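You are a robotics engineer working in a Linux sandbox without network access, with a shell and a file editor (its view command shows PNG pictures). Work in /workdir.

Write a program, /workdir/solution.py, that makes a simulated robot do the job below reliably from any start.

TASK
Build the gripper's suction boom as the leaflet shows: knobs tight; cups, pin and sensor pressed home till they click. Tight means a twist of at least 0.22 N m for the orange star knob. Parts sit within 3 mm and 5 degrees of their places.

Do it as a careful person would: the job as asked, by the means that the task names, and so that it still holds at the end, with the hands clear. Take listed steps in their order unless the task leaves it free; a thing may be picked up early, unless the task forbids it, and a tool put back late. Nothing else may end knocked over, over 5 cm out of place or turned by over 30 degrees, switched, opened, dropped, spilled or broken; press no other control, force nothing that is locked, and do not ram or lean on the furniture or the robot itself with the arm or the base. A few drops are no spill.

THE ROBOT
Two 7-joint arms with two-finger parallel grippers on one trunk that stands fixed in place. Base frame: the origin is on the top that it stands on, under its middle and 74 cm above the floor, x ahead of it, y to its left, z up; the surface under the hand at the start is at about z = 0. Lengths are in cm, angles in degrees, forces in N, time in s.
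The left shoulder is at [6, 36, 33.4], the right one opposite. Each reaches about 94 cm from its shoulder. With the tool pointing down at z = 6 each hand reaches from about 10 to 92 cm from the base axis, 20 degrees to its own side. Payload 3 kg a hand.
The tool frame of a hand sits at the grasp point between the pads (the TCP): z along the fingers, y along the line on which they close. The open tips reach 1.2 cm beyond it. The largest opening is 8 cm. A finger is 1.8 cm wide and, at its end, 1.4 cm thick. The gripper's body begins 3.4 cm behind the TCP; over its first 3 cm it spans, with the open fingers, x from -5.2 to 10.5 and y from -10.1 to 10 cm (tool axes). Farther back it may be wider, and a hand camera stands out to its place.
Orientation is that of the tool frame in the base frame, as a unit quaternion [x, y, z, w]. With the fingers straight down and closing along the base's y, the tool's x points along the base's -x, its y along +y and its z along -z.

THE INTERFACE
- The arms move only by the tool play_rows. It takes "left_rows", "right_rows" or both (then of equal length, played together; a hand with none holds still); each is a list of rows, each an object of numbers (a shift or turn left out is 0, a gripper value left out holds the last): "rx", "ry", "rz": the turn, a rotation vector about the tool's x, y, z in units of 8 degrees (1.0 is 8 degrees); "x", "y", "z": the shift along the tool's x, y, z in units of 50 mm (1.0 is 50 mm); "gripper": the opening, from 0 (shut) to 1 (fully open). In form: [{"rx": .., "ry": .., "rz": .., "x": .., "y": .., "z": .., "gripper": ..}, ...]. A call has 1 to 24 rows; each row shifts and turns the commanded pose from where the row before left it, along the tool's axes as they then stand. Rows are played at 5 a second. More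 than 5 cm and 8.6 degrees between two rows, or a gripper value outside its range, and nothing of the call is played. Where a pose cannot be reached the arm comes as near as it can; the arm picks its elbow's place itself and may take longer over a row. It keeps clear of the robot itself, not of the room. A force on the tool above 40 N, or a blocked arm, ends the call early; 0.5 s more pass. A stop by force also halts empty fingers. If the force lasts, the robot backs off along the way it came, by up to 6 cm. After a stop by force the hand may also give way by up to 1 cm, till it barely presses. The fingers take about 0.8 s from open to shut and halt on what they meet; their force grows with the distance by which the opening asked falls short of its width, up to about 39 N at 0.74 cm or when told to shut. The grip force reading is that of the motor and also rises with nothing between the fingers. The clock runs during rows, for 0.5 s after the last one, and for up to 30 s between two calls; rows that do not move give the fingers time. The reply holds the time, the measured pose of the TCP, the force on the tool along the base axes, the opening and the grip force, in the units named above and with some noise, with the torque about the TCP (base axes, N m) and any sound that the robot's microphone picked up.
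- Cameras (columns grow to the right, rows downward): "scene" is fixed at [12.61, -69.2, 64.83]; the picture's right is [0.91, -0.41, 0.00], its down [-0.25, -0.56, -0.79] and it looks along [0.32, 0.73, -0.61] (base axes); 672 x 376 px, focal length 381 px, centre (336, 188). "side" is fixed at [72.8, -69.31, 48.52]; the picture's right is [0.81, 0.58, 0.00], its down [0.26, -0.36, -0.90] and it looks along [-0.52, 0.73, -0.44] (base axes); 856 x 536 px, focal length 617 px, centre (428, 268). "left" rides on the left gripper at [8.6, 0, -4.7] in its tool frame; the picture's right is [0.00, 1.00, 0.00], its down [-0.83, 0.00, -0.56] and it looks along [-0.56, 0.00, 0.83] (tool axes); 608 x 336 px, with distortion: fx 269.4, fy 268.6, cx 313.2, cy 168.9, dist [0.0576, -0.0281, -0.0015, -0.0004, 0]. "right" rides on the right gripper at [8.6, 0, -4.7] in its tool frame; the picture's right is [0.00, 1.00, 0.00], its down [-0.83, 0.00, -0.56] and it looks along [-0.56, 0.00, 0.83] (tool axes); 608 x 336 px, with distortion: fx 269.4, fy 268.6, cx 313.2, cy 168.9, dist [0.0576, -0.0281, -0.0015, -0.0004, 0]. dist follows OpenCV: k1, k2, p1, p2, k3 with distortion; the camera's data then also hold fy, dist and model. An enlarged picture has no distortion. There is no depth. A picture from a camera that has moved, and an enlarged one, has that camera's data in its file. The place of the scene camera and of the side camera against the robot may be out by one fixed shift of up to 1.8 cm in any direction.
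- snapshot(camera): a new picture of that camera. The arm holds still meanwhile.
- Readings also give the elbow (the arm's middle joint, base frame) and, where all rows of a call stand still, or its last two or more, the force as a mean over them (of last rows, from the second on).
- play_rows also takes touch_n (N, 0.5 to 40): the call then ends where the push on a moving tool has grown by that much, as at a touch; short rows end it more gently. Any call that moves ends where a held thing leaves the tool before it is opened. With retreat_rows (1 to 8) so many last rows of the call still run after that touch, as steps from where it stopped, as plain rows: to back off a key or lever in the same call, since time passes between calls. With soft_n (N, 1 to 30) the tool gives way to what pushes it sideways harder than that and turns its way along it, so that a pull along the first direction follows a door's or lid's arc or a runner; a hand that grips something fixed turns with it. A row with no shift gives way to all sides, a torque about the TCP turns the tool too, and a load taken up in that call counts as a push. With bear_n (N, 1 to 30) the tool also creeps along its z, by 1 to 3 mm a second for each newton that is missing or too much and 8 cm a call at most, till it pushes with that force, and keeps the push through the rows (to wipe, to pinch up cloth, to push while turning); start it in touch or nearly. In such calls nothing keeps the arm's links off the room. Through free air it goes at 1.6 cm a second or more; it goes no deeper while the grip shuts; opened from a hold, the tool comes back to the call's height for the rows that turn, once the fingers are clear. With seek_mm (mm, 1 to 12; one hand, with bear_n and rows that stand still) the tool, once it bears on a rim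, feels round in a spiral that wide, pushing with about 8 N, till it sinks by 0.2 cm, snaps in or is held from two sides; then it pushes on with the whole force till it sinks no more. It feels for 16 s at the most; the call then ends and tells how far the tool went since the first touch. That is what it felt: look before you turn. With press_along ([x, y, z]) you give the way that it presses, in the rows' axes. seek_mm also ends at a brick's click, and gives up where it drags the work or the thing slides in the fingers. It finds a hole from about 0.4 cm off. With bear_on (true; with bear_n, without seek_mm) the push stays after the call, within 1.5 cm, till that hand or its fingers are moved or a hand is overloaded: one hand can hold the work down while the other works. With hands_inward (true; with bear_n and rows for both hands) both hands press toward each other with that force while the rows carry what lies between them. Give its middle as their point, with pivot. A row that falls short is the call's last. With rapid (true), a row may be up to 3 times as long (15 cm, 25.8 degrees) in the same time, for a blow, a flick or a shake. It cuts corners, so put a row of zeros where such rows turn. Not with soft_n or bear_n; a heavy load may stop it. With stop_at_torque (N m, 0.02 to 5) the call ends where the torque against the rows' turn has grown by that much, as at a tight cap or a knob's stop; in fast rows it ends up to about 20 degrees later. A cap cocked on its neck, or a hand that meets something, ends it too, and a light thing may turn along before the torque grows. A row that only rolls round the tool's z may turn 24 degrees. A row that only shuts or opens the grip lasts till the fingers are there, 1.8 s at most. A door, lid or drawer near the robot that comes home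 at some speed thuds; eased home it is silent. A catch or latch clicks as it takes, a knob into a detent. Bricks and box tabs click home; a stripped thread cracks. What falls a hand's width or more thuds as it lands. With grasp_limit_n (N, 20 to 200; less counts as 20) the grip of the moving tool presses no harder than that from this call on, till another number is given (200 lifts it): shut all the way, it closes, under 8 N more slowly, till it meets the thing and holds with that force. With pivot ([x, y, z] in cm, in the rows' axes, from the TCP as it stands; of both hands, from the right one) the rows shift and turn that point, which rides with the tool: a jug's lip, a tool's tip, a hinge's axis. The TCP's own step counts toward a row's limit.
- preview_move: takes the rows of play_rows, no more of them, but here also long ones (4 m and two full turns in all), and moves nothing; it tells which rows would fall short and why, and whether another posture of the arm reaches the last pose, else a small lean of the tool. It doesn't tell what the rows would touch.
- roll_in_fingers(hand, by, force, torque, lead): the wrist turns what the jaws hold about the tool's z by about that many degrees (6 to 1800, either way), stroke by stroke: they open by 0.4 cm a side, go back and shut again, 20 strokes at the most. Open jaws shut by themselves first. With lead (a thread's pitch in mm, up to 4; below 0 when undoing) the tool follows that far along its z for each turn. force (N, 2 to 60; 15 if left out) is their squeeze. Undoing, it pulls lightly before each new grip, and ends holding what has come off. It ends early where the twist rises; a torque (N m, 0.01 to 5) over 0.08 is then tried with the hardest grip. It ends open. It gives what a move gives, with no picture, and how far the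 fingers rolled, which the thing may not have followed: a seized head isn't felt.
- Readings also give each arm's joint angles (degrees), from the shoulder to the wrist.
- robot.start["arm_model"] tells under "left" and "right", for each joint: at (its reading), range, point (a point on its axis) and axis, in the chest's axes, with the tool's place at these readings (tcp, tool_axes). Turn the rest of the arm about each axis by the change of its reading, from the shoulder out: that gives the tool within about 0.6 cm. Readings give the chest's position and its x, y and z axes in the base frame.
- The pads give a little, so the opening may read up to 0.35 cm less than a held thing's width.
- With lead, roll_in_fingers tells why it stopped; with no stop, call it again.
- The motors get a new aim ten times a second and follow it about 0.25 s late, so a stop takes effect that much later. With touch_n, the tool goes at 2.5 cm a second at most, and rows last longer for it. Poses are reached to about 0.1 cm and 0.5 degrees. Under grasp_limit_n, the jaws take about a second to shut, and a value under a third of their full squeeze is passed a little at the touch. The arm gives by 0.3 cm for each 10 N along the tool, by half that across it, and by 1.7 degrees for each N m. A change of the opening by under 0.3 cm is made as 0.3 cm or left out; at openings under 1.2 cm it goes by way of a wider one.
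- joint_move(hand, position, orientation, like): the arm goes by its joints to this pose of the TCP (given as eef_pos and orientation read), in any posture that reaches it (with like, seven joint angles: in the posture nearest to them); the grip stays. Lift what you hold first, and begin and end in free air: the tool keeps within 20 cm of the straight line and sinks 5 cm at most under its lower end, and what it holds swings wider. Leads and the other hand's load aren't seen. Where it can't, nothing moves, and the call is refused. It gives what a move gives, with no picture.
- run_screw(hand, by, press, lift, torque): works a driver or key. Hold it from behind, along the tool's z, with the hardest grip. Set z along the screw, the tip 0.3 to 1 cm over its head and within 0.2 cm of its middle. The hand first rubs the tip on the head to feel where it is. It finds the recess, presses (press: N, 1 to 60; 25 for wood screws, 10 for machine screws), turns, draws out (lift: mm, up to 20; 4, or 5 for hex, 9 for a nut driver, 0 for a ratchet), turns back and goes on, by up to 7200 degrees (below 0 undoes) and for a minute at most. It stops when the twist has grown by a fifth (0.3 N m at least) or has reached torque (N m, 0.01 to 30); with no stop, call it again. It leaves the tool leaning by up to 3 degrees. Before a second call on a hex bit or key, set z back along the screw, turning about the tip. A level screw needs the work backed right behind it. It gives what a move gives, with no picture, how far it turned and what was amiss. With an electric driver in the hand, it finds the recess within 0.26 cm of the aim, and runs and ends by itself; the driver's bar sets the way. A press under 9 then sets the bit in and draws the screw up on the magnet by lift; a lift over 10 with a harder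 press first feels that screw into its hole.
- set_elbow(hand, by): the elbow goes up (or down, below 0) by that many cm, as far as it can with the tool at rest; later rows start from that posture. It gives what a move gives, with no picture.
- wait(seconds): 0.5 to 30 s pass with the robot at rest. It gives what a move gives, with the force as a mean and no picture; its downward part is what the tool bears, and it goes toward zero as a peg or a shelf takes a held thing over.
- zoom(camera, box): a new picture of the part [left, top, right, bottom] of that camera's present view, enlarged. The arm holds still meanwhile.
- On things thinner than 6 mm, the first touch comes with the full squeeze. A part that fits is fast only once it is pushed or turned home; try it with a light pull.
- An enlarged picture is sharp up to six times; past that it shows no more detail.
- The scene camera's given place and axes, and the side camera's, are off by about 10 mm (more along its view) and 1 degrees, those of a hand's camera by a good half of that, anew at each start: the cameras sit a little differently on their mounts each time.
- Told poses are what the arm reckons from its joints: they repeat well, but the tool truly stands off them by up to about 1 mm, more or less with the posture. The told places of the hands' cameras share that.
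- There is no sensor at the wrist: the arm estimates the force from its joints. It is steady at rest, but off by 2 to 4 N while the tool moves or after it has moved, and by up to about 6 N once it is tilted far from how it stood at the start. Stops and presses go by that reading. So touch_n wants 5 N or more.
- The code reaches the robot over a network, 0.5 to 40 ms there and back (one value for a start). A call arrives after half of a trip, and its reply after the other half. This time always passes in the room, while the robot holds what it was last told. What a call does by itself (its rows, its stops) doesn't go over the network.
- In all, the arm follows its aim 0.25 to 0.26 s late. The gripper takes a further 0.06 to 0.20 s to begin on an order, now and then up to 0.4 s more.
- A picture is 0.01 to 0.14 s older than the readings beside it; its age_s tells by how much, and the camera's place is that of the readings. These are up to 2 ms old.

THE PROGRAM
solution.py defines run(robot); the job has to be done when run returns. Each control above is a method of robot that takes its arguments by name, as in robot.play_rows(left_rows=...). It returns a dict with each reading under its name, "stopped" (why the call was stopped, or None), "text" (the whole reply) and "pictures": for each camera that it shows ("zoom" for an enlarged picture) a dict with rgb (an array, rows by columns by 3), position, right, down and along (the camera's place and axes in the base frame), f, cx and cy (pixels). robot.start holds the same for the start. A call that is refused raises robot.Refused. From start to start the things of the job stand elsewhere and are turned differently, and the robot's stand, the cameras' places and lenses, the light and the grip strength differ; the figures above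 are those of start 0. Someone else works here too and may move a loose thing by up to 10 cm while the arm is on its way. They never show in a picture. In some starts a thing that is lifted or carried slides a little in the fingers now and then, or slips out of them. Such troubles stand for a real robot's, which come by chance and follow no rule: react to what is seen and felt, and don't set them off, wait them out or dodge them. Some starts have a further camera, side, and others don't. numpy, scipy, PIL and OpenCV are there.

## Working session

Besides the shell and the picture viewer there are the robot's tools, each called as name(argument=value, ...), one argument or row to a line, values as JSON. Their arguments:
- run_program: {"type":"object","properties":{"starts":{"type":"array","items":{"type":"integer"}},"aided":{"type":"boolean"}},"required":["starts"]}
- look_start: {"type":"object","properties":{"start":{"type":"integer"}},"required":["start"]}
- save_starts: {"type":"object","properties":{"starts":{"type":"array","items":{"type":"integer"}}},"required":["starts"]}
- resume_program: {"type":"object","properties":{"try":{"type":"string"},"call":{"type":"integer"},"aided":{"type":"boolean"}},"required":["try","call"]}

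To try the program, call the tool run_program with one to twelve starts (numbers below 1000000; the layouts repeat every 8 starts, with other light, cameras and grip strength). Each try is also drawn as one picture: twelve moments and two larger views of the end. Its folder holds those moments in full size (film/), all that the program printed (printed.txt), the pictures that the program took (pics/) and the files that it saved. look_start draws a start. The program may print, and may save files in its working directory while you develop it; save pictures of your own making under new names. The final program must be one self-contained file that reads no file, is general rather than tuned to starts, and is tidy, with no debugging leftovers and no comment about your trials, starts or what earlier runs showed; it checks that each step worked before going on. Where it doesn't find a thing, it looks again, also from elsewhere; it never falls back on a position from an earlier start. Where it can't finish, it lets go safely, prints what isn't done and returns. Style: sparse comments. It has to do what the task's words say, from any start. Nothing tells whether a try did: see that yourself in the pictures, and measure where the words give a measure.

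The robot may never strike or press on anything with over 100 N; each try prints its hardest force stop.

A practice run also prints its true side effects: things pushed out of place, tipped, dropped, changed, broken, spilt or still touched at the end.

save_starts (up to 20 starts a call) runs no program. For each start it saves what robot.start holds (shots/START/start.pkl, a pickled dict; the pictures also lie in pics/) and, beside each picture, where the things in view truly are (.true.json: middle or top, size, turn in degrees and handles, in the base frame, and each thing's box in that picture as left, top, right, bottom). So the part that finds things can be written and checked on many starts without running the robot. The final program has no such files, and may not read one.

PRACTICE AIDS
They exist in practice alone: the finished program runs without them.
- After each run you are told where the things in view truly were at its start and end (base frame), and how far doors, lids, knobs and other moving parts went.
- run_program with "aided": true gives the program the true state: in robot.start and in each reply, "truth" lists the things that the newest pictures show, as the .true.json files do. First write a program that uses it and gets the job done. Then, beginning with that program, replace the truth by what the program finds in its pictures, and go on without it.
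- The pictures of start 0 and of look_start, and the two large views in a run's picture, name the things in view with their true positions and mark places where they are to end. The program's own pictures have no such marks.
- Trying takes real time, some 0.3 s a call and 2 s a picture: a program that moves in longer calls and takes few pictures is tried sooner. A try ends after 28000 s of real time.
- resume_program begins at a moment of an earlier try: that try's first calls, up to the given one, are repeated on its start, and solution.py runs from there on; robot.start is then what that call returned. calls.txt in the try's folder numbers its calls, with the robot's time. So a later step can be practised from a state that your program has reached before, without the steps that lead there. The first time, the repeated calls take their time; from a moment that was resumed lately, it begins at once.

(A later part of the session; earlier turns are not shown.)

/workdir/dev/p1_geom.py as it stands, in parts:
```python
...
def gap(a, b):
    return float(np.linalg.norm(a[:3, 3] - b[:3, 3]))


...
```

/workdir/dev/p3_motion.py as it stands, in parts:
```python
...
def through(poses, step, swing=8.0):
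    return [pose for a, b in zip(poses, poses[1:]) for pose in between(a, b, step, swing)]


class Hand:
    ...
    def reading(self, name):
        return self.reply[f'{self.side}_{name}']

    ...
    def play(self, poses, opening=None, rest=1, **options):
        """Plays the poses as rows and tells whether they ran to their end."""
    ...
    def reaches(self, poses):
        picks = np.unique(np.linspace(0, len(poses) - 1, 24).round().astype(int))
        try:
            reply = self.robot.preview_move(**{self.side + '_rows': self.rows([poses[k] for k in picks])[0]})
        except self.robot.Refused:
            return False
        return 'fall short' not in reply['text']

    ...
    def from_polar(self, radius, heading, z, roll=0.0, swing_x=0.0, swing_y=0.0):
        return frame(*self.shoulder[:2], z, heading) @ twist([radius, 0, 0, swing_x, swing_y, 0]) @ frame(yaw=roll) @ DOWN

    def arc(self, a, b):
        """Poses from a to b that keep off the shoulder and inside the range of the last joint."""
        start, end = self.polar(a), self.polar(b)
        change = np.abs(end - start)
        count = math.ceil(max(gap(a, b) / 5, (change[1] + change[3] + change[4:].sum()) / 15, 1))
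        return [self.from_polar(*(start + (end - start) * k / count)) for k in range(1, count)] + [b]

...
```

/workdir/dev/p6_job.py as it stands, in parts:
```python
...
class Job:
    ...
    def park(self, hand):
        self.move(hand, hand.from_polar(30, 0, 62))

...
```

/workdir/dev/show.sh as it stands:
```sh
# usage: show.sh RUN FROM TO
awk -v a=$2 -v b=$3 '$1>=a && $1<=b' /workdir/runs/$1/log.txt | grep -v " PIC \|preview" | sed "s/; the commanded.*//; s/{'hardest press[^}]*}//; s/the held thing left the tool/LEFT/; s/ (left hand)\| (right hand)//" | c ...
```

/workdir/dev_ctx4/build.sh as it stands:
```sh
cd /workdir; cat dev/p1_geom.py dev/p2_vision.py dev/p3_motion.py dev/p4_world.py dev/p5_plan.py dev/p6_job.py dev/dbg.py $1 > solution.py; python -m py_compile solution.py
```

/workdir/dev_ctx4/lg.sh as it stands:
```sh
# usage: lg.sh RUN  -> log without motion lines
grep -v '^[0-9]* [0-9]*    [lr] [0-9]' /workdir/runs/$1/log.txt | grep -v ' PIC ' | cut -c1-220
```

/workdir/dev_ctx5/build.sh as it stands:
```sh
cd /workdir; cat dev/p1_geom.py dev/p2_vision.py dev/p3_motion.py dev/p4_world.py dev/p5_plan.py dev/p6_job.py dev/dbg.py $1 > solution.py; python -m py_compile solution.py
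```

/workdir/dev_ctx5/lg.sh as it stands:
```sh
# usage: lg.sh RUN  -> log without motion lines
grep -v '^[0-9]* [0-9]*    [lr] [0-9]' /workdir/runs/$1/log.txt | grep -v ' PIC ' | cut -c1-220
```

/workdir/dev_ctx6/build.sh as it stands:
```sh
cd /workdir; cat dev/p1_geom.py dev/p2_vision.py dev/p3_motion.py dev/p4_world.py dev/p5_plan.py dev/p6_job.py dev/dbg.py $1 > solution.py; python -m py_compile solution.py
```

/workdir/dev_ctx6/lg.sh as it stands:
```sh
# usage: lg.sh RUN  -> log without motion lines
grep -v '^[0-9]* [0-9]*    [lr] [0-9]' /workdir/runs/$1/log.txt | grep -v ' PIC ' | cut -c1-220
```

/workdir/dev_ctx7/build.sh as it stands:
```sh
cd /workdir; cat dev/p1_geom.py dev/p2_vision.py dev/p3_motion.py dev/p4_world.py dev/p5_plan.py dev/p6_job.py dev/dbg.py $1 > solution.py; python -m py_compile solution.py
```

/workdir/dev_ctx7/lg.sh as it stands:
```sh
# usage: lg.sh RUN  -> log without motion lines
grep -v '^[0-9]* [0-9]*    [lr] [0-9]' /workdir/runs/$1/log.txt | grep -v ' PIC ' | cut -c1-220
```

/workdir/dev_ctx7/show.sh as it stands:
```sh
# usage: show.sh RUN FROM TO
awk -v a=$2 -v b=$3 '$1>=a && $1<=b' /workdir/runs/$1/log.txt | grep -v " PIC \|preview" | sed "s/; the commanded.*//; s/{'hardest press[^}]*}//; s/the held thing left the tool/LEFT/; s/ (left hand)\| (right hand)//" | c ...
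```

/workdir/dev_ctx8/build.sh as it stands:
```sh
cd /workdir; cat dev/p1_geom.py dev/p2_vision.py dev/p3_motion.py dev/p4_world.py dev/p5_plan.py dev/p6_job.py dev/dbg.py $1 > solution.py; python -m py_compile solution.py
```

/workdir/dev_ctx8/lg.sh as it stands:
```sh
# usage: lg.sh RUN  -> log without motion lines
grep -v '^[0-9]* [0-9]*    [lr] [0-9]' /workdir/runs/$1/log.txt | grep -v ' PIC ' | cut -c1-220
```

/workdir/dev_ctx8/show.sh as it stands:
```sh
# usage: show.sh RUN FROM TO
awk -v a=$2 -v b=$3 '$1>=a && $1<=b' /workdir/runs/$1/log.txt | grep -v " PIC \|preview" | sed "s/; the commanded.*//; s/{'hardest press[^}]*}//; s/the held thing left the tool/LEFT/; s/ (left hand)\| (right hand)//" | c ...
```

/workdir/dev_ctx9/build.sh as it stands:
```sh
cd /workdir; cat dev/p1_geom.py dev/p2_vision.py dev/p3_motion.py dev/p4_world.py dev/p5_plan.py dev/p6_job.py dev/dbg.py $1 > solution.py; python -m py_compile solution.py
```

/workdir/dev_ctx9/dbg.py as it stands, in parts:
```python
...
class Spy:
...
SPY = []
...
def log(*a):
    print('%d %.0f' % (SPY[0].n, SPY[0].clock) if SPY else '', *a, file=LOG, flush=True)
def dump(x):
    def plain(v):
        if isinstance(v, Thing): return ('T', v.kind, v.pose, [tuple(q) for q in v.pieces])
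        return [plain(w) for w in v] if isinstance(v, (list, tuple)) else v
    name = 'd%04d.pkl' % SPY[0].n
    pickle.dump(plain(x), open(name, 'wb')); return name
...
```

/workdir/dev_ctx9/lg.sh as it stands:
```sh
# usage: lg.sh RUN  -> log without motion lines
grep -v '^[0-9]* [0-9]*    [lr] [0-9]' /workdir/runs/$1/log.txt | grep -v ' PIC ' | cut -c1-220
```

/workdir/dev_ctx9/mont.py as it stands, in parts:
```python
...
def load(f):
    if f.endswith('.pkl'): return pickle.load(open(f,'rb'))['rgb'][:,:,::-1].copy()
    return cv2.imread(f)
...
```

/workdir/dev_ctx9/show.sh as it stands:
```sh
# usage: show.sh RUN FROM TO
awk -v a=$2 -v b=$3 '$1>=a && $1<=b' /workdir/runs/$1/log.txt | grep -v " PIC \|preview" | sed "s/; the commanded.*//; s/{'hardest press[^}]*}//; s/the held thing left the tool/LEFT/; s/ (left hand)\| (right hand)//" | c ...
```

```bash
cd /workdir; for s in 0 1 5 3; do echo "== $s"; sh dev/lg.sh 035_start$s | grep "PLANT\|SWEEP\|TROUBLE\|ENTER\|NO ROUTE\|stage" | cut -c1-170 | awk '{k=$3" "$4" "$5" "$6" "$7; if (k==p) c++; else {if (c) print "   x" c; c=0; print}; p=k}' | head -60; done
```

```text
== 0
132 125 PLAN spring left stage 0.27 [  0.     2.4    1.95 225.     0.     0.     0.     0.  ] mount 0 lean 0 0 [0. 0. 1.] [ 35.91  20.92   3.39 113.86   0.  ]
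148 147 PLANTED spring [35.91 20.92  3.39]
156 155 ENTER spring [37.32 23.54  1.  ] None False
162 160 PLAN spring left stage 0.03 [  0.     2.4    1.95 330.     0.     0.     0.     0.  ] mount 0 lean 0 0 [0. 0. 1.] [  25.62   16.98    3.43 -157.42    0.  ]
182 190 PLANTED spring [25.62 16.98  3.43]
197 214 ENTER spring [25.58 16.98  1.61] None False
206 229 PLAN knob left stage 0.01 [  0.     2.3    2.97 240.     0.     0.     0.     0.  ] carry 0 lean 0 25 [0. 0. 1.] [ 34.21   3.55   3.37 -44.66  25.  ]
221 250 PLANTED knob [34.21  3.55  3.37]
230 260 ENTER knob [35.65  4.29  1.53] None False
296 358 PLAN arm left stage 3.45 [  5.    5.    1.2  45.  -35.    0.    0.    0. ] carry 0 lean 35 35 [0. 0. 1.] [ 34.03  41.02   0.   -30.     0.  ]
349 436 PLAN block left stage 11.1 [  1.9    3.     0.3  240.   -12.     0.     0.     3.48] drag 0 lean 12 12 [0. 0. 1.] [ 25.52 -25.3    0.    -0.6    0.  ]
401 528 PLAN spring left stage 26.96 [0.   0.   3.58 0.   0.   0.   0.   4.5 ] scoop [  -1.3     0.26    1.58  -47.78   88.52 -115.36] lean 45 45 [ 0.68 -0.18  0.71] [  3
425 562 ENTER spring [32.04 41.01  1.  ] None False
431 573 PLAN knob left stage 42.18 [0.   0.   3.45 0.   0.   0.   0.   5.25] scoop [ 0.71  0.78  0.91 97.98 69.28  0.  ] lean 45 45 [ 0.68 -0.2   0.71] [46.91 43.67  1.53
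455 609 ENTER knob [48.05 43.01  1.53] None False
461 619 PLAN spring left stage 7.99 [0.   0.   2.   0.   0.   0.   0.   0.18] carry [ -0.64  -0.     2.7  145.62   0.   105.8 ] lean 18 54 [0. 0. 1.] [ 36.48  48.76   0.2
488 662 ENTER spring [36.88 48.85  1.61] None False
494 670 PLAN knob left stage 8.23 [0.   0.   3.4  0.   0.   0.   0.   1.09] carry [  0.     0.63   2.4  100.84 100.84 -41.77] lean 45 27 [0. 0. 1.] [51.69 43.22  0.22 60.
520 709 ENTER knob [51.42 43.39  1.25] None False
796 1220 PLAN knob left stage 5.26 [  0.     2.3    3.18 310.   -35.     0.     0.     0.67] carry 0 lean 35 35 [0. 0. 1.] [42.05 -0.98  0.   20.    0.  ]
996 1552 PLAN knob left stage 5.59 [  0.     2.3    3.18 -10.   -35.     0.     0.     0.67] carry 0 lean 35 35 [0.54 0.2  0.82] [ 44.05  15.02   0.   -20.     0.  ]
1254 1973 SWEEP spring left 0 1.7 [25.58 16.98  1.61] -> [22.88 19.86  1.61] lean 19.072176766224842 [25.33 13.68  8.37] [23.08 17.58  8.37]
1260 2002 PLAN pin left stage 4.76 [  0.    8.1   1.4 180.    0.    0.    0.    0. ] mount 0 lean 0 0 [0. 0. 1.] [ 26.08 -36.96   0.5   -0.08   0.  ]
1329 2084 ENTER pin [ 26.13 -36.88   4.98] None False
1336 2096 ENTER spring [22.91 19.69  1.61] None False
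1338 2096 SWEEP spring right 35 4.8 [22.91 19.69  1.61] -> [16.63 16.56  1.61] lean 3.747009232878965 [23.54 23.51  7.68] [16.49 20.94  7.68]
1343 2122 PLAN pin right stage 4.32 [  0.    8.1   1.4 165.   35.    0.    0.    0. ] mount 0 lean 35 35 [0. 0. 1.] [ 26.12 -36.95   0.5    9.49   0.  ]
1381 2193 ENTER pin [ 26.05 -36.83   4.98] None False
1388 2205 ENTER spring [16.1  17.44  1.61] None False
1611 2452 TROUBLE forced
1659 2506 ENTER pin [ 12.   -62.03   0.83] None False
1680 2542 TROUBLE the pin was not gripped
1698 2560 ENTER pin [ 27.6  -62.69   0.83] None False
1704 2567 PLAN pin right stage 32.52 [0.   0.   1.4  0.   0.   0.   0.   0.08] carry [  -0.53    0.      4.38 -124.47    0.   -130.03] lean 0 0 [0. 0. 1.] [ 53.83 -41.1  
1713 2582 TROUBLE the pin was not gripped
1730 2598 ENTER pin [ 16.06 -61.72   0.83] None False
1736 2605 PLAN pin right stage 33.63 [0.   0.   1.4  0.   0.   0.   0.   0.24] carry [  -0.46   -0.      2.78 -124.47    0.   -130.03] lean 0 0 [0. 0. 1.] [ 53.83 -41.1  
1745 2621 TROUBLE the pin was not gripped
1763 2639 ENTER pin [  9.5  -61.73   0.83] None False
1784 2674 TROUBLE the pin was not gripped
1802 2692 ENTER pin [ 30.43 -61.76   0.83] None False
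1808 2698 PLAN pin right stage 32.21 [0.   0.   1.4  0.   0.   0.   0.   0.08] carry [ -0.53   0.     4.38 124.47   0.   130.03] lean 0 0 [0. 0. 1.] [ 53.83 -41.1    1.08
1817 2714 TROUBLE the pin was not gripped
1834 2729 ENTER pin [ 17.26 -61.73   0.83] None False
1840 2736 PLAN pin right stage 33.66 [0.   0.   1.4  0.   0.   0.   0.   0.24] carry [ -0.59   0.     5.77 124.47   0.   130.03] lean 0 0 [0. 0. 1.] [ 53.83 -41.1    1.08
1849 2754 TROUBLE the pin was not gripped
1868 2774 ENTER pin [  9.87 -61.72   0.83] None False
1879 2798 TROUBLE the right hand cannot get at the pin
1899 2830 TROUBLE the pin was not gripped
1917 2849 ENTER pin [ 27.23 -62.8    0.83] None False
1923 2855 PLAN pin right stage 32.59 [0.   0.   1.4  0.   0.   0.   0.   0.08] carry [  -0.53    0.      4.38 -124.47    0.   -130.03] lean 0 0 [0. 0. 1.] [ 53.83 -41.1  
1932 2871 TROUBLE the pin was not gripped
1949 2888 ENTER pin [ 14.62 -61.8    0.83] None False
1969 2922 TROUBLE the pin was not gripped
1986 2938 ENTER pin [ 28.96 -62.67   0.83] None False
1992 2945 PLAN pin right stage 32.31 [0.   0.   1.4  0.   0.   0.   0.   0.08] carry [ -0.53   0.     4.38 124.47   0.   130.03] lean 0 0 [0. 0. 1.] [ 53.83 -41.1    1.08
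2001 2960 TROUBLE the pin was not gripped
2018 2977 ENTER pin [ 14.85 -61.82   0.83] None False
2038 3011 TROUBLE the pin was not gripped
2055 3028 ENTER pin [ 29.5  -62.59   0.83] None False
== 1
96 48 NO ROUTE 26 d0096.pkl
202 90 NO ROUTE 0 d0202.pkl
213 125 PLAN spring left stage 0.02 [0.   2.4  1.95 0.   0.   0.   0.   0.  ] mount 0 lean 0 25 [0. 0. 1.] [ 30.4   18.94   2.4  -29.76  25.  ]
228 146 PLANTED spring [30.4  18.94  2.4 ]
236 155 ENTER spring [29.35 22.29  1.  ] None False
236 155 PLANT FAILED AttributeError("'NoneType' object has no attribute 'hand'")
247 171 PLAN knob right stage 1.13 [  0.     2.8    2.97 180.    12.     0.     0.     0.5 ] carry 0 lean 12 12 [0. 0. 1.] [19.68 12.    2.06 -4.83  0.  ]
250 176 PLANT FAILED Trouble('the knob has been moved')
267 198 ENTER knob [37.92  3.03  1.25] None False
305 251 PLAN arm left stage 3.89 [  5.    5.    1.2  15.  -12.    0.    0.    0. ] carry 0 lean 12 12 [0. 0. 1.] [ 33.    58.03   0.   -30.     0.  ]
359 330 PLAN arm left stage 4.18 [  5.    5.    1.2  60.  -45.    0.    0.    0. ] carry 0 lean 45 45 [0.44 0.56 0.71] [24.97 56.01  0.   30.    0.  ]
414 415 PLAN block left stage 9.58 [  0.    3.    0.3 270.  -12.    0.    0.    3. ] drag 0 lean 12 12 [0. 0. 1.] [ 16.7   -7.31   0.   -23.66   0.  ]
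467 511 SWEEP spring right -45 2.8 [29.35 22.29  1.  ] -> [32.91 24.72  1.  ] lean 7.54584206109855 [31.85 18.15  7.2 ] [35.6  24.64  7.2 ]
473 542 PLAN pin right stage 1.51 [  0.    8.1   1.4  90.  -45.    0.    0.    0. ] mount 0 lean 45 45 [0. 0. 1.] [ 20.99 -22.02   0.5   -0.09   0.  ]
511 607 ENTER pin [ 24.66 -21.36   0.83] None False
517 616 ENTER spring [32.43 28.78  1.  ] None False
519 616 SWEEP spring left 0 4.6 [32.43 28.78  1.  ] -> [37.15 26.23  1.  ] lean 24.938237554966697 [32.08 29.78  7.16] [37.71 27.73  7.16]
525 648 PLAN sensor left stage 0.03 [  0.    7.    1.8 240.    0.    0.    0.    0. ] mount 0 lean 0 0 [0. 0. 1.] [ 27.02 -21.97   0.5   -0.09   0.  ]
562 715 ENTER sensor [ 27.03 -21.99   4.19] None False
568 725 ENTER spring [37.92 26.87  1.  ] None False
574 731 PLAN spring left stage 19.24 [0.  0.  2.  0.  0.  0.  0.  0.1] carry [ -0.68   0.     1.65  98.04   0.   150.96] lean 24 24 [0. 0. 1.] [ 48.65  55.99   1.   134.8
600 765 ENTER spring [47.   56.05  1.  ] None False
606 772 PLAN spring left stage 7.46 [0.   0.   2.   0.   0.   0.   0.   0.18] carry [-0.64  0.    0.6   0.   72.    0.  ] lean 18 54 [0. 0. 1.] [ 44.49  57.99   3.41 180.
630 806 ENTER spring [45.86 58.08  1.61] None False
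639 829 PLAN knob right stage 9.83 [  0.     2.8    2.97  60.   -12.     0.     0.     0.5 ] carry 0 lean 12 12 [0. 0. 1.] [ 45.01  -8.01   0.   -30.     0.  ]
833 1192 PLAN knob left stage 4.54 [  0.     2.3    3.18  10.   -12.     0.     0.     0.67] carry 0 lean 12 12 [0. 0. 1.] [  37.      9.99    0.   -160.      0.  ]
951 1473 SWEEP knob left 24 2.0 [29.12 15.12  1.31] -> [31.44 16.85  1.31] lean 15.044390259878812 [30.51  9.49  6.4 ] [31.82 16.88  6.4 ]
957 1481 PLAN sensor left stage 0.83 [  0.    7.    1.8 255.   24.    0.    0.    0. ] mount 0 lean 24 24 [0. 0. 1.] [ 27.01 -21.96   0.5   -3.38   0.  ]
992 1546 ENTER sensor [ 27.06 -21.99   4.19] None False
998 1555 ENTER knob [31.82 20.65  1.67] None False
1004 1566 PLAN knob left stage 16.46 [0.   0.   3.52 0.   0.   0.   0.   4.15] scoop [  0.15   0.15   2.32 115.94 -30.58  70.08] lean 47 47 [ 0.59 -0.42  0.69] [  31.46  
1029 1601 ENTER knob [30.77 62.27  1.25] None False
1198 1896 SWEEP knob left 0 4.2 [32.35 31.93  1.31] -> [37.13 25.91  1.31] lean 37.690701674143426 [33.25 36.73  6.47] [37.75 28.94  6.47]
1204 1931 PLAN sensor left stage 0.02 [  0.    7.    1.8 255.    0.    0.    0.    0. ] mount 0 lean 0 0 [0. 0. 1.] [ 27.06 -22.     0.5   -4.68   0.  ]
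1240 2002 ENTER sensor [ 27.08 -21.97   4.19] None False
1246 2011 ENTER knob [37.56 26.26  1.31] None False
1587 2556 TROUBLE no hand can get at the pin
1631 2623 ENTER pin [ 12.39 -47.02   0.83] None False
1631 2623 TROUBLE no hand can get at the pin
1672 2683 ENTER pin [ 21.07 -21.91   4.98] None False
1696 2714 TROUBLE forced
1740 2757 ENTER pin [50.26  3.53  0.83] None False
1740 2757 TROUBLE no hand can get at the pin
1821 2877 ENTER pin [51.74 -0.47  0.83] None False
1826 2908 SWEEP pin left -24 1.6 [51.74 -0.47  0.83] -> [51.02 -6.98  0.83] lean 39.72356720076454 [51.16 -0.85  7.44] [52.46 -8.23  7.44]
1831 2913 PLAN sensor left stage 0.84 [  0.    7.    1.8 225.  -24.    0.    0.    0. ] mount 0 lean 24 24 [0. 0. 1.] [29.98 23.61  7.1  75.21  0.  ]
1864 2965 ENTER sensor [29.98 23.56 11.49] Step(kind='sensor', stud=2, place=(5, 0, 1.9)) False
1992 3058 ENTER pin [60.85  1.36  0.83] None False
2105 3213 TROUBLE the sensor does not go onto its seat
2146 3274 ENTER sensor [29.98 23.59 11.49] Step(kind='sensor', stud=2, place=(5, 0, 1.9)) False
2235 3389 PLAN pin right stage 36.4 [0.   0.   1.4  0.   0.   0.   0.   0.58] carry [  -0.83   -0.      8.06 -135.33    0.   -118.68] lean 10 9 [ 0.17 -0.01  0.98] [ 47.1
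2289 3402 TROUBLE the pin was not gripped
2394 3436 NO ROUTE 0 d2394.pkl
2476 3436 NO ROUTE 0 d2476.pkl
2574 3471 ENTER pin [65.81 34.3   0.83] None False
2575 3471 SWEEP pin left None 0.4 [65.81 34.3   0.83] -> [65.34 30.33  0.83] lean 3.164781231689345 [65.21 41.08  1.84] [66.51 33.69  1.84]
2579 3504 TROUBLE the left hand was stopped: stopped in row 22 (left hand): the arm was blocked (forearm on something outside); the commanded pose is now the measured one
2581 3504 SWEEP pin left 0 0.4 [65.81 34.3   0.83] -> [66.87 30.54  0.83] lean 7.960632627920465 [65.34 39.29  7.57] [68.34 34.09  7.57]
2588 3553 PLAN sensor left stage 3.88 [  0.    7.    1.8 180.    0.    0.    0.    0. ] mount 0 lean 0 0 [0. 0. 1.] [ 29.97  23.63   7.1  105.24   0.  ]
2595 3562 TROUBLE the sensor was not gripped
== 5
89 135 PLANT FAILED Trouble('something has been moved')
139 201 ENTER arm [35.46 40.27  2.36] None False
148 216 ENTER arm [30.37 22.45  2.36] None False
156 226 PLAN spring left stage 0.24 [  0.     2.4    1.95 210.     0.     0.     0.     0.  ] mount 0 lean 0 0 [0. 0. 1.] [ 24.96  -1.55   3.94 -28.63   0.  ]
171 245 PLANTED spring [24.96 -1.55  3.94]
180 255 ENTER spring [25.62  1.58  1.  ] None False
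192 274 PLAN knob right stage 0.26 [  0.     2.3    2.97 180.     0.     0.     0.     0.  ] carry 0 lean 0 0 [0. 0. 1.] [35.45  8.13  3.22 25.73  0.  ]
207 292 PLANTED knob [35.45  8.13  3.22]
215 302 ENTER knob [33.6   8.53  1.42] None False
292 420 PLAN arm right stage 4.29 [ 5.   5.   1.2 75.  12.   0.   0.   0. ] carry 0 lean 12 12 [0. 0. 1.] [ 14.05   8.99   0.   -30.     0.  ]
326 441 TROUBLE the right hand was stopped: stopped in row 12 (right hand): the held thing left the tool; the commanded pose is now the measured one
338 455 ENTER arm [15.78  9.48  2.36] None False
378 530 TROUBLE the left hand was stopped: stopped in row 10 (left hand): the arm was blocked (forearm on something outside); the commanded pose is now the measured one
   x15
455 834 PLAN block right stage 15.92 [  1.9    3.     0.3  315.   -12.     0.     0.     3.48] drag -14 lean 18 18 [0. 0. 1.] [ 30.55 -36.79   0.    -6.19   0.  ]
474 880 PLAN block right stage 9.68 [  5.2    2.9    3.6    0.   -12.     0.     0.     0.65] mount 0 lean 12 12 [0. 0. 1.] [  46.07   32.98    0.   -150.      0.  ]
536 1006 SWEEP spring right 35 4.1 [25.62  1.58  1.  ] -> [21.1  -3.13  1.  ] lean 6.570360400491027 [24.23  7.44  7.39] [19.73 -0.36  7.39]
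542 1014 PLAN pin right stage 1.48 [  0.    8.1   1.4 120.   35.    0.    0.    0. ] mount 0 lean 35 35 [0. 0. 1.] [ 25.95 -47.03   0.5   -0.04   0.  ]
581 1093 ENTER pin [ 29.65 -47.22   0.83] None False
587 1102 ENTER spring [20.91 -4.55  1.  ] None False
587 1102 TROUBLE no hand can get at the knob
595 1133 ENTER knob [33.58  8.52  1.42] None False
597 1133 SWEEP spring right 0 3.5 [20.91 -4.55  1.  ] -> [16.85 -2.43  1.  ] lean 12.057070321377871 [23.38 -6.28  7.52] [17.74 -4.23  7.52]
603 1170 PLAN sensor right stage 2.85 [ 0.   7.   1.8 15.   0.   0.   0.   0. ] mount 0 lean 0 0 [0. 0. 1.] [ 31.97 -46.98   0.5   -0.04   0.  ]
610 1181 TROUBLE the sensor was not gripped
621 1190 ENTER sensor [ 31.96 -46.97   4.19] None False
621 1190 TROUBLE no hand can get at the knob
630 1226 ENTER knob [33.59  8.49  1.42] None False
630 1226 TROUBLE no hand can get at the knob
638 1262 ENTER knob [33.58  8.5   1.42] None False
638 1262 TROUBLE no hand can get at the knob
646 1298 ENTER knob [33.6   8.5   1.42] None False
646 1298 TROUBLE no hand can get at the knob
654 1335 ENTER knob [33.61  8.51  1.42] None False
654 1335 TROUBLE no hand can get at the knob
== 3
83 129 PLAN spring left stage 0.57 [  0.     2.4    1.95 300.   -12.     0.     0.     0.  ] mount 0 lean 12 12 [0. 0. 1.] [24.55 17.55  2.4  39.01  0.  ]
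99 152 PLANTED spring [24.55 17.55  2.4 ]
111 173 ENTER spring [24.37 18.21  1.61] None False
120 188 PLAN spring left stage 0.01 [  0.     2.4    1.95 315.     0.     0.     0.     0.  ] mount 0 lean 0 40 [0. 0. 1.] [35.28 -0.98  3.33 55.21 40.  ]
135 210 PLANTED spring [35.28 -0.98  3.33]
144 222 ENTER spring [38.79 -1.03  1.  ] None False
150 227 PLAN knob left stage 0.17 [0.   2.3  2.97 0.   0.   0.   0.   0.  ] carry 0 lean 0 25 [0. 0. 1.] [34.02 12.52  3.81  1.55 25.  ]
165 248 PLANTED knob [34.02 12.52  3.81]
173 258 ENTER knob [33.31 11.67  1.42] None False
239 355 PLAN arm left stage 3.12 [  5.    5.    1.2  45.  -12.    0.    0.    0. ] carry 0 lean 12 12 [0. 0. 1.] [ 45.98  51.03   0.   -30.     0.  ]
320 476 SWEEP spring left 24 3.7 [38.79 -1.03  1.  ] -> [44.08  0.34  1.  ] lean 22.043243386548333 [37.63 -7.11  6.55] [43.26 -5.06  6.55]
326 507 PLAN pin left stage 1.17 [  0.    8.1   1.4 240.   24.    0.    0.    0. ] mount 0 lean 24 24 [0. 0. 1.] [ 25.97 -26.96   0.5    0.17   0.  ]
366 582 ENTER pin [ 26.14 -26.88   4.98] None False
372 589 ENTER spring [43.48  1.37  1.  ] None False
374 589 SWEEP knob left 35 1.5 [33.31 11.67  1.42] -> [35.75 14.35  1.42] lean 5.130913978600061 [37.05  9.13  7.08] [38.35 16.51  7.08]
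379 621 PLAN pin left stage 1.54 [  0.    8.1   1.4 225.   35.    0.    0.    0. ] mount 0 lean 35 35 [0. 0. 1.] [ 25.96 -26.97   0.5   14.13   0.  ]
430 717 ENTER pin [ 26.05 -26.9    4.98] None False
446 748 ENTER knob [32.53 17.08  1.42] None False
456 770 PLAN spring right stage 21.19 [0.  0.  2.  0.  0.  0.  0.  0.1] carry [ -0.68   0.     1.65  -0.   114.    -0.  ] lean 24 24 [0. 0. 1.] [ 55.19 -36.39   1.    57.
481 805 ENTER spring [ 55.97 -34.93   1.  ] None False
483 805 SWEEP knob right -45 1.0 [32.53 17.08  1.42] -> [33.87 20.67  1.42] lean 22.48308716066886 [36.92 10.49  4.36] [37.71 14.92  4.36]
488 835 PLAN pin right stage 1.51 [  0.    8.1   1.4  60.  -45.    0.    0.    0. ] mount 0 lean 45 45 [0. 0. 1.] [ 25.99 -26.97   0.5    4.38   0.  ]
536 914 ENTER pin [ 26.08 -26.93   4.98] None False
544 932 ENTER knob [32.65 21.05  1.42] None False
552 953 PLAN spring right stage 7.59 [0.   0.   2.   0.   0.   0.   0.   0.18] carry [-0.64  0.    0.6  -0.   72.    0.  ] lean 18 54 [0. 0. 1.] [ 55.76 -32.52   3.41 120
578 995 ENTER spring [ 56.43 -33.78   1.61] None False
578 995 TROUBLE no hand can get at the knob
587 1030 ENTER knob [32.58 21.07  1.42] None False
587 1030 TROUBLE no hand can get at the knob
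595 1064 ENTER knob [32.6  21.06  1.42] None False
595 1064 TROUBLE no hand can get at the knob
603 1100 ENTER knob [32.62 21.08  1.42] None False
603 1100 TROUBLE no hand can get at the knob
611 1136 ENTER knob [32.61 21.09  1.42] None False
611 1136 TROUBLE no hand can get at the knob
620 1173 ENTER knob [32.58 21.1   1.42] None False
```

```bash
cd /workdir; sh dev/show.sh 035_start5 338 392 250; grep -c "blocked" runs/035_start5/log.txt; grep -h "fence" runs/*/printed.txt | head
```

```text
338 455 RECOGNISE arm [15.78  9.48  2.36] [-29.97   0.  ] [  0.34   0.92 140.66]
338 455     truth err [-0.05 -0.07 -0.05] yaw 0.0 tilt 0 vs 0.0
338 455 ENTER arm [15.78  9.48  2.36] None False
340 465    r 24  [37.69, -30.01, 55.32] yaw 17 lean 0 F [0.1, 0.6, -1.6] Tz 0.01 op 0.0 25.7 E [ -4 -47  62] sw -18  
341 467    r 6  [36.08, -35.93, 61.99] yaw -0 lean 0 F [-0.6, 2.4, -2.3] Tz -0.07 op 0.0 25.7 E [ -5 -46  62] sw -22  
344 470    l 14  [45.96, 16.57, 44.79] yaw 1 lean 14 F [-1.6, -0.4, 1.6] Tz 0.09 op 2.59 0.0 E [ 4 34 66] sw -6  
345 473    l 14  [42.32, -10.14, 27.66] yaw 1 lean 27 F [-1.1, -1.3, 0.4] Tz -0.03 op 2.59 0.2 E [22 27 60] sw 10  
346 475    l 8  [34.09, -23.56, 19.07] yaw -0 lean 34 F [-2.5, -1.8, 0.7] Tz -0.28 op 2.59 0.1 E [26 17 51] sw 20  
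347 475 BOOM [30.04 -7.02  0.   -0.03  0.  ] [0.   0.01 0.  ] [  0.48   0.95 104.16]
349 479    l 14  [21.34, 3.01, 15.74] yaw -26 lean 34 F [-1.5, -2.1, 0.3] Tz -0.29 op 2.59 0.0 E [12 28 64] sw 2  
350 480    l 4  [19.17, 7.4, 15.14] yaw -30 lean 34 F [-1.3, -2.0, -0.8] Tz -0.16 op 2.59 0.0 E [ 9 30 65] sw -2  
352 480 EXAMINE arm [ 14.06  10.48   0.   -29.97   0.  ] -> [ 14.13  10.47   0.   -30.09   0.  ] [ 0.44  1.   57.98]
352 480     truth err [ 0.02 -0.09 -0.05] yaw -0.1 tilt 0 vs 0.0
353 480 PLAN arm left mount 0.77 [5.  5.  1.2 0.  0.  0.  0.  0. ] mount 0 lean 0 0 [0. 0. 1.] [ 30.04 -23.51   5.2   -0.03   0.  ]
355 484    l 10  [18.48, 7.97, 11.0] yaw -30 lean 0 F [-1.0, -1.0, 0.8] Tz 0.11 op 2.59 0.0 E [ 2 31 65] sw -10  
356 484 LAST [0.03 0.02] [ 0.47  1.   44.46]
356 484     truth err [ 0.05 -0.06 -0.05] yaw 0.0 tilt 0 vs 0.0
357 485    l 1  [18.48, 7.97, 11.0] yaw -30 lean 0 F [-1.0, -0.9, 0.8] Tz 0.11 op 2.59 0.0 E [ 2 31 65] sw -10  
358 488    l 12 {'touch_n': 8} [18.44, 7.97, 5.06] yaw -30 lean 0 F [-0.4, -0.7, -0.1] Tz 0.08 op 2.59 0.0 E [16 27 63] sw 10  
359 489    l 2  [18.45, 7.98, 5.07] yaw -30 lean 0 F [-0.5, -0.6, -0.1] Tz 0.08 op 2.59 0.0 E [16 27 63] sw 10  
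360 490    l 3 {'grasp_limit_n': 200} [18.45, 7.98, 5.07] yaw -30 lean 0 F [-0.5, -0.6, -0.1] Tz 0.07 op 1.2 33.0 E [16 27 63] sw 10  
361 490     truth err [ 0.04 -0.07 -0.05] yaw -0.0 tilt 0 vs 0.0
361 490 NOTE arm [-0.02  0.03  0.  ] [ 0.45  0.99 45.76]
361 490     truth err [ 0.02 -0.04 -0.05] yaw -0.2 tilt 0 vs 0.0
362 492    l 5  [18.49, 8.01, 6.53] yaw -30 lean 0 F [-0.7, -0.1, -1.3] Tz -0.14 op 1.2 32.9 E [13 29 64] sw 6  
363 494    l 4  [18.47, 8.02, 11.01] yaw -30 lean 0 F [-0.1, -1.0, -1.5] Tz -0.34 op 1.2 33.2 E [-1 30 65] sw -15  
365 499    l 22  [34.97, -23.54, 15.28] yaw -0 lean 0 F [-0.6, 0.0, -0.7] Tz 0.04 op 1.2 33.3 E [ 5  9 52] sw -35  
366 500    l 3  [34.97, -23.53, 15.28] yaw -0 lean 0 F [-0.5, -0.1, -0.7] Tz 0.0 op 1.2 33.2 E [ 5  9 52] sw -35  
367 500 HOLD arm [ 0.01 -0.   -0.04] [-0.   -0.21 -0.03] [  0.67   0.95 104.  ]
367 500 HOLD arm [ 0.02  0.   -0.07] [-0.14  0.06 -0.05] [  0.67   0.94 102.18]
367 500     truth err [ 0.07 -0.   -0.04] yaw -0.2 tilt 0 vs 0.1
368 502    l 5 {'touch_n': 10} [35.06, -23.51, 12.83] yaw 0 lean 0 F [-0.3, -0.1, -1.0] Tz 0.1 op 1.2 33.3 E [ 5  8 51] sw -37  
369 508    l 24 {'touch_n': 6.0} [35.03, -23.51, 10.57] yaw 0 lean 0 F [-0.3, -0.4, -1.5] Tz 0.13 op 1.2 33.2 E [ 5  8 50] sw -37  
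370 510    l 10 {'touch_n': 6.0} [35.08, -23.56, 10.27] yaw 0 lean 0 F [-0.8, -0.6, 0.1] Tz 0.11 op 1.2 33.1 E [ 6  8 50] sw -37 stopped in row 7: TOUCH 
370 510 HEIGHT arm 0 0.0
371 511    l 3  [35.08, -23.56, 10.26] yaw 0 lean 0 F [-1.0, -0.7, 1.0] Tz 0.1 op 2.59 0.0 E [ 6  8 50] sw -37  
372 513    l 6  [35.04, -23.55, 15.29] yaw 0 lean 0 F [-0.7, -0.2, 1.1] Tz -0.29 op 2.59 0.1 E [ 5  9 52] sw -35  
373 513 CONFIRM arm [ 0.18 -0.03 -0.15] [ 0.45  1.   57.46]
373 513     truth err [ 0.04 -0.01 -0.05] yaw -0.0 tilt 0 vs 0.0
374 521    l 0 {'hand': 'left', 'by': 25} [35.06, -23.57, 15.28] yaw 0 lean 0 F [-0.7, -0.6, 1.0] Tz -0.21 op 2.59 0.0 E [10 12 55] sw -19  {'left hand out of reach, approached as far as the arm can': 'row 1'}
376 524    l 14  [46.41, 2.19, 32.73] yaw 0 lean 0 F [-2.1, -0.5, 0.8] Tz -0.11 op 2.59 0.0 E [13 34 65] sw 5  
377 528    l 14  [45.04, 18.12, 44.78] yaw -2 lean 2 F [-0.6, -0.5, 0.2] Tz 0.09 op 2.59 0.1 E [ 8 49 63] sw 26 stopped in row 10: the arm was blocked (forearm on something outside) {'the left forearm leant on something, up to 188 N': '', 'hardest pr
378 530    l 9  [46.38, 2.18, 32.81] yaw -0 lean 0 F [-1.4, 0.3, 0.9] Tz 0.0 op 2.59 0.1 E [12 33 65] sw 4  
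378 530 TROUBLE the left hand was stopped: stopped in row 10: the arm was blocked (forearm on something outside)
379 538    l 8 {'touch_n': 15} [46.38, 2.22, 36.83] yaw -0 lean 0 F [-0.5, -0.6, 0.1] Tz -0.22 op 2.59 0.0 E [12 35 65] sw 7  
381 547    l 14 {'touch_n': 15} [45.54, 19.24, 47.56] yaw -0 lean 0 F [-0.8, -0.7, -0.4] Tz -0.06 op 2.59 0.0 E [ 9 50 63] sw 29 stopped in row 8: the arm was blocked (forearm on something outside) {'the left forearm leant on something, up to 14 N': 
382 550    l 9  [46.42, 2.2, 36.72] yaw -0 lean 0 F [-1.2, -0.3, 0.3] Tz 0.06 op 2.59 0.1 E [12 35 65] sw 7  
382 550 TROUBLE the left hand was stopped: stopped in row 8: the arm was blocked (forearm on something outside)
383 558    l 8 {'touch_n': 15} [46.4, 2.2, 40.81] yaw -0 lean 0 F [-0.1, -0.9, 1.1] Tz -0.16 op 2.59 0.1 E [12 36 66] sw 8  
385 559    l 0 {'hand': 'left', 'by': 25} [46.4, 2.2, 40.79] yaw -0 lean 0 F [-0.1, -1.0, 1.1] Tz -0.19 op 2.59 0.1 E [12 36 66] sw 8  {'left hand out of reach, approached as far as the arm can': 'row 1', 'hardest press of base, trunk or arm so far':
386 567    l 14 {'touch_n': 15} [45.5, 19.3, 49.91] yaw -0 lean 0 F [-1.0, 0.1, 0.3] Tz -0.27 op 2.59 0.1 E [ 9 50 63] sw 30 stopped in row 9: the arm was blocked (forearm on something outside) {'the left forearm leant on something, up to 37 N': '', 
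387 570    l 9  [46.41, 2.21, 40.82] yaw 0 lean 0 F [-1.4, -0.7, 0.4] Tz -0.18 op 2.59 0.0 E [12 36 65] sw 9  {'the left forearm leant on something, up to 10 N': '', 'hardest press of base, trunk or arm so far': '179 N'}
387 570 TROUBLE the left hand was stopped: stopped in row 9: the arm was blocked (forearm on something outside)
388 579    l 8 {'touch_n': 15} [46.38, 2.19, 44.81] yaw 0 lean 0 F [-1.0, -1.8, -1.0] Tz -0.21 op 2.59 0.0 E [12 36 65] sw 10  
390 580    l 0 {'hand': 'left', 'by': 25} [46.38, 2.19, 44.78] yaw 0 lean 0 F [-1.0, -1.8, -0.9] Tz -0.2 op 2.59 0.1 E [12 36 65] sw 10  {'left hand out of reach, approached as far as the arm can': 'row 1', 'hardest press of base, trunk or arm so far
391 588    l 14 {'touch_n': 15} [45.35, 19.65, 52.34] yaw 0 lean 0 F [-0.3, -0.3, -0.4] Tz -0.02 op 2.59 0.0 E [10 50 63] sw 31 stopped in row 8: the arm was blocked (forearm on something outside) {'the left forearm leant on something, up to 37 N': '
392 590    l 8  [46.45, 2.19, 44.75] yaw -0 lean 0 F [-0.9, -1.5, 0.2] Tz 0.08 op 2.59 0.1 E [13 36 65] sw 10  {'the left forearm leant on something, up to 7 N': '', 'hardest press of base, trunk or arm so far': '179 N'}
392 590 TROUBLE the left hand was stopped: stopped in row 8: the arm was blocked (forearm on something outside)
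32
```

View /workdir/runs/035_start5/film.png

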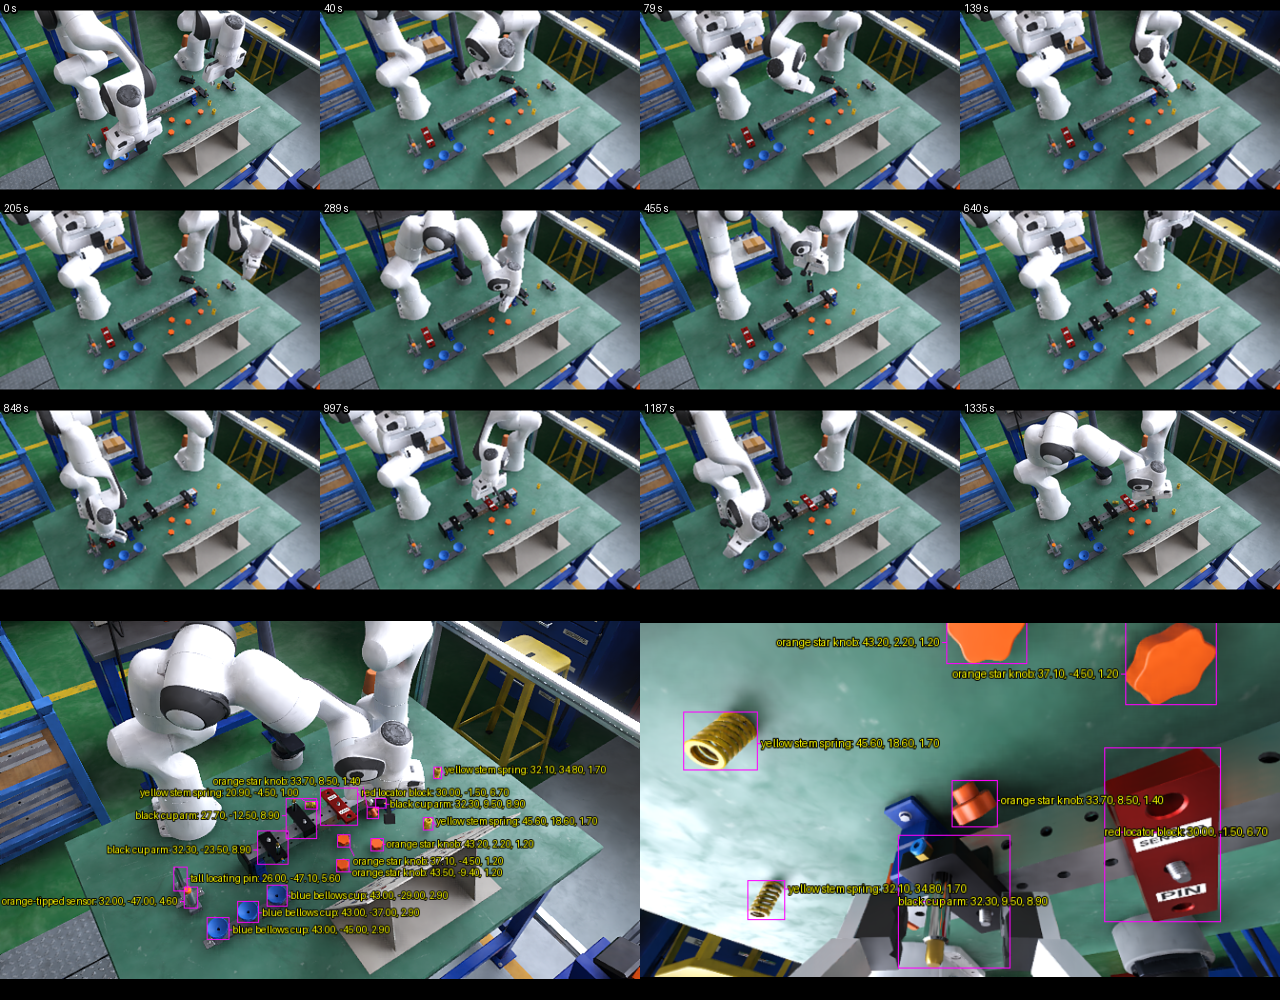

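```bash
cd /workdir; python -c "
import pickle,pprint
s=pickle.load(open('shots/0/start.pkl','rb')); pprint.pprint(s['arm_model']['left'],width=160,compact=True); print([k for k in s])
"; sed -n 376,378p runs/035_start5/calls.txt | cut -c1-400; grep -l "joint_move" runs/*/calls.txt | head -3; for d in runs/0{26,30,32,33,34,35}*; do awk -v d=$d '$3=="l"{ if (match($0,/E \[[^]]*\]/)) { split(substr($0,RSTART+3,RLENGTH-4),a," "); if (a[2]>m) m=a[2] } } /CAL left/{b=$0; sub(/.*\[/,"",b); split(b,c," "); by=c[2]} END{printf "%s %d/%d  ", substr(d,6), m, by+64}' $d/log.txt; done
```

```text
{'at': [8.25, -27.06, 4.98, 139.54, 2.46, 67.45, 11.76],
 'axis': [[0.0, 0.0, -1.0], [0.1436, 0.9896, 0.0], [0.4502, -0.0653, -0.8905], [0.2195, 0.9748, 0.0395], [-0.9042, 0.1881, 0.3834], [0.2036, 0.9791, -0.0002],
          [0.0, 0.0002, 1.0]],
 'point': [[6.0, 36.0, 0.0], [6.0, 36.0, 0.0], [-8.23, 38.06, 28.14], [-1.09, 36.31, 31.88], [36.66, 28.09, 24.77], [36.66, 28.09, 24.77],
           [45.27, 26.3, 14.07]],
 'range': [[-164.0, 164.0], [-99.0, 99.0], [-164.0, 164.0], [6.0, 174.0], [-164.0, 164.0], [-33.0, 179.0], [-209.0, 119.0]],
 'slides': [False, False, False, False, False, False, False],
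 'tcp': [45.27, 26.3, 4.07],
 'tool_axes': [[-1.0, -0.0003, 0.0], [-0.0003, 1.0, -0.0002], [0.0, -0.0002, -1.0]]}
['stopped', 'text', 'clock', 'left_eef_pos', 'left_orientation', 'left_wrist_force', 'left_torque', 'left_opening', 'left_grip_force', 'left_joint angles', 'left_elbow', 'right_eef_pos', 'right_orientation', 'right_wrist_force', 'right_torque', 'right_opening', 'right_grip_force', 'right_joint angles', 'right_elbow', 'chest position', 'chest axes', 'pictures', 'arm_model']
376 524.2 s play_rows
377 527.7 s play_rows
378 530.0 s play_rows
026_start0 44/67  026_start1 0/64  026_start10 54/66  026_start3 0/64  026_start4 48/71  026_start5 41/56  026_start6 42/56  026_start7 50/66  030_start14 43/57  030_start15 38/64  030_start16 45/67  030_start17 61/81  030_start18 42/66  030_start19 57/76  030_start20 48/72  030_start21 46/56  030_start22 44/56  030_start25 58/81  030_start3 50/77  030_start5 42/56  032_start11 49/76  032_start12 47/72  032_start2 46/66  032_start23 55/66  033_start10 45/66  033_start11 45/76  033_start12 48/71  033_start13 47/57  033_start14 45/57  033_start15 45/67  033_start8 45/66  033_start9 60/81  034_start0 48/67  034_start1 56/82  034_start2 49/66  034_start3 53/77  035_start0 58/67  035_start1 62/82  035_start3 49/77  035_start5 50/56  
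```

```bash
cd /workdir; cat > dev/x12.py <<'EOF'

def run(robot):
    robot = Spy(robot); SPY.append(robot); job = Job(robot); L, R = job.hands; rng = np.random.default_rng(1); D = []
    job.park(R)
    def J(): return np.array(L.reading('joint angles'))
    for n in range(70):
        while True:
            goal = L.from_polar(rng.uniform(24, 62), rng.uniform(-62, 15), rng.uniform(30, 55), rng.uniform(-150, 60), rng.normal(0, 8), rng.normal(0, 15))
            if max(map(L.strain, L.arc(L.aim, goal))) < 2 and L.reaches(L.arc(L.aim, goal)): break
        way = through([L.aim, *L.arc(L.aim, goal)], 4.0); k = 0
        while k < len(way):
            m = int(rng.choice([3, 6, 12, 24])); q0, a0 = J(), L.aim; rest = int(rng.choice([0, 2]))
            ok = L.play(way[k:k + m], rest=rest); D.append(('rows', q0, a0, way[k:k + m], rest, J(), L.pose, L.reading('elbow'), ok)); k += m
            if not ok: break
        if n % 7 == 3:
            q0 = J(); L.play([L.aim] * 15); D.append(('still', q0, J()))
        if abs(J()[2]) > 20 or L.reading('elbow')[1] > 50:
            q0, t0, p0 = J(), robot.clock, L.pose; like = q0 + np.array([q0[2], 0, -q0[2], 0, 0, 0, 0]); like[4] = 0
            try:
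                L.reply = robot.joint_move(hand='left', position=L.reading('eef_pos'), orientation=L.reading('orientation'), like=like.tolist())
                log('JM', q0, like, J(), robot.clock - t0, gap(p0, L.pose), L.reply['text'][:200].replace('\n', ' '))
                L.aim = L.pose; D.append(('jm', q0, like, J()))
            except robot.Refused as e: log('JM refused', q0, e)
    pickle.dump((robot.start['arm_model'], robot.start['chest position'], D), open('ik.pkl', 'wb'))
EOF
sh dev/build.sh dev/x12.py
```

```text
(no output)
```

run_program(
  starts=[1],
  aided=true,
)

```text
start 1: the program ran to its end; ended at 432 s after 263 calls; force stops 0; side effects: none; picture: runs/036_start1/film.png
truly, at the start (base frame, cm): black cup arm middle [26.8, 48.5, 3.7], turned -79.0 degrees; yellow stem spring middle [35.2, 40.4, 1.7], turned -66.0 degrees; black cup arm middle [12.0, 51.4, 3.7], turned -98.0 degrees; yellow stem spring middle [35.3, 46.1, 1.7], turned -71.0 degrees; black cup arm middle [20.0, 60.3, 3.7], turned -61.0 degrees; yellow stem spring middle [35.6, 60.7, 1.7], turned -94.0 degrees; red locator block middle [24.0, -10.5, 1.5], turned -114.0 degrees; blue bellows cup middle [38.0, -4.0, 2.9], turned -90.0 degrees; blue bellows cup middle [38.0, -12.0, 2.9], turned -90.0 degrees; blue bellows cup middle [38.0, -20.0, 2.9], turned -90.0 degrees; tall locating pin middle [21.0, -22.0, 5.6], turned -90.0 degrees; orange-tipped sensor middle [27.0, -22.0, 4.6], turned -90.0 degrees; orange star knob middle [39.1, 33.3, 1.2], turned -100.0 degrees; orange star knob middle [29.1, 15.1, 1.2], turned -127.0 degrees; orange star knob middle [32.4, 31.9, 1.2], turned -70.0 degrees; orange star knob middle [32.4, 5.8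, 1.2], turned -121.0 degrees
truly, at the end (base frame, cm): black cup arm middle [26.8, 48.5, 3.7], turned -79.0 degrees; yellow stem spring middle [35.2, 40.4, 1.7], turned -66.0 degrees; black cup arm middle [12.0, 51.4, 3.7], turned -98.0 degrees; yellow stem spring middle [35.3, 46.1, 1.7], turned -71.0 degrees; black cup arm middle [20.0, 60.3, 3.7], turned -61.0 degrees; yellow stem spring middle [35.6, 60.7, 1.7], turned -94.0 degrees; red locator block middle [24.0, -10.5, 1.5], turned -114.0 degrees; blue bellows cup middle [38.0, -4.0, 2.9], turned -90.0 degrees; blue bellows cup middle [38.0, -12.0, 2.9], turned -90.0 degrees; blue bellows cup middle [38.0, -20.0, 2.9], turned -90.0 degrees; tall locating pin middle [21.0, -22.0, 5.6], turned -90.0 degrees; orange-tipped sensor middle [27.0, -22.0, 4.6], turned -90.0 degrees; orange star knob middle [39.1, 33.3, 1.2], turned -100.0 degrees; orange star knob middle [29.1, 15.1, 1.2], turned -127.0 degrees; orange star knob middle [32.4, 31.9, 1.2], turned -70.0 degrees; orange star knob middle [32.4, 5.8, 1.2], turned -121.0 degrees
```

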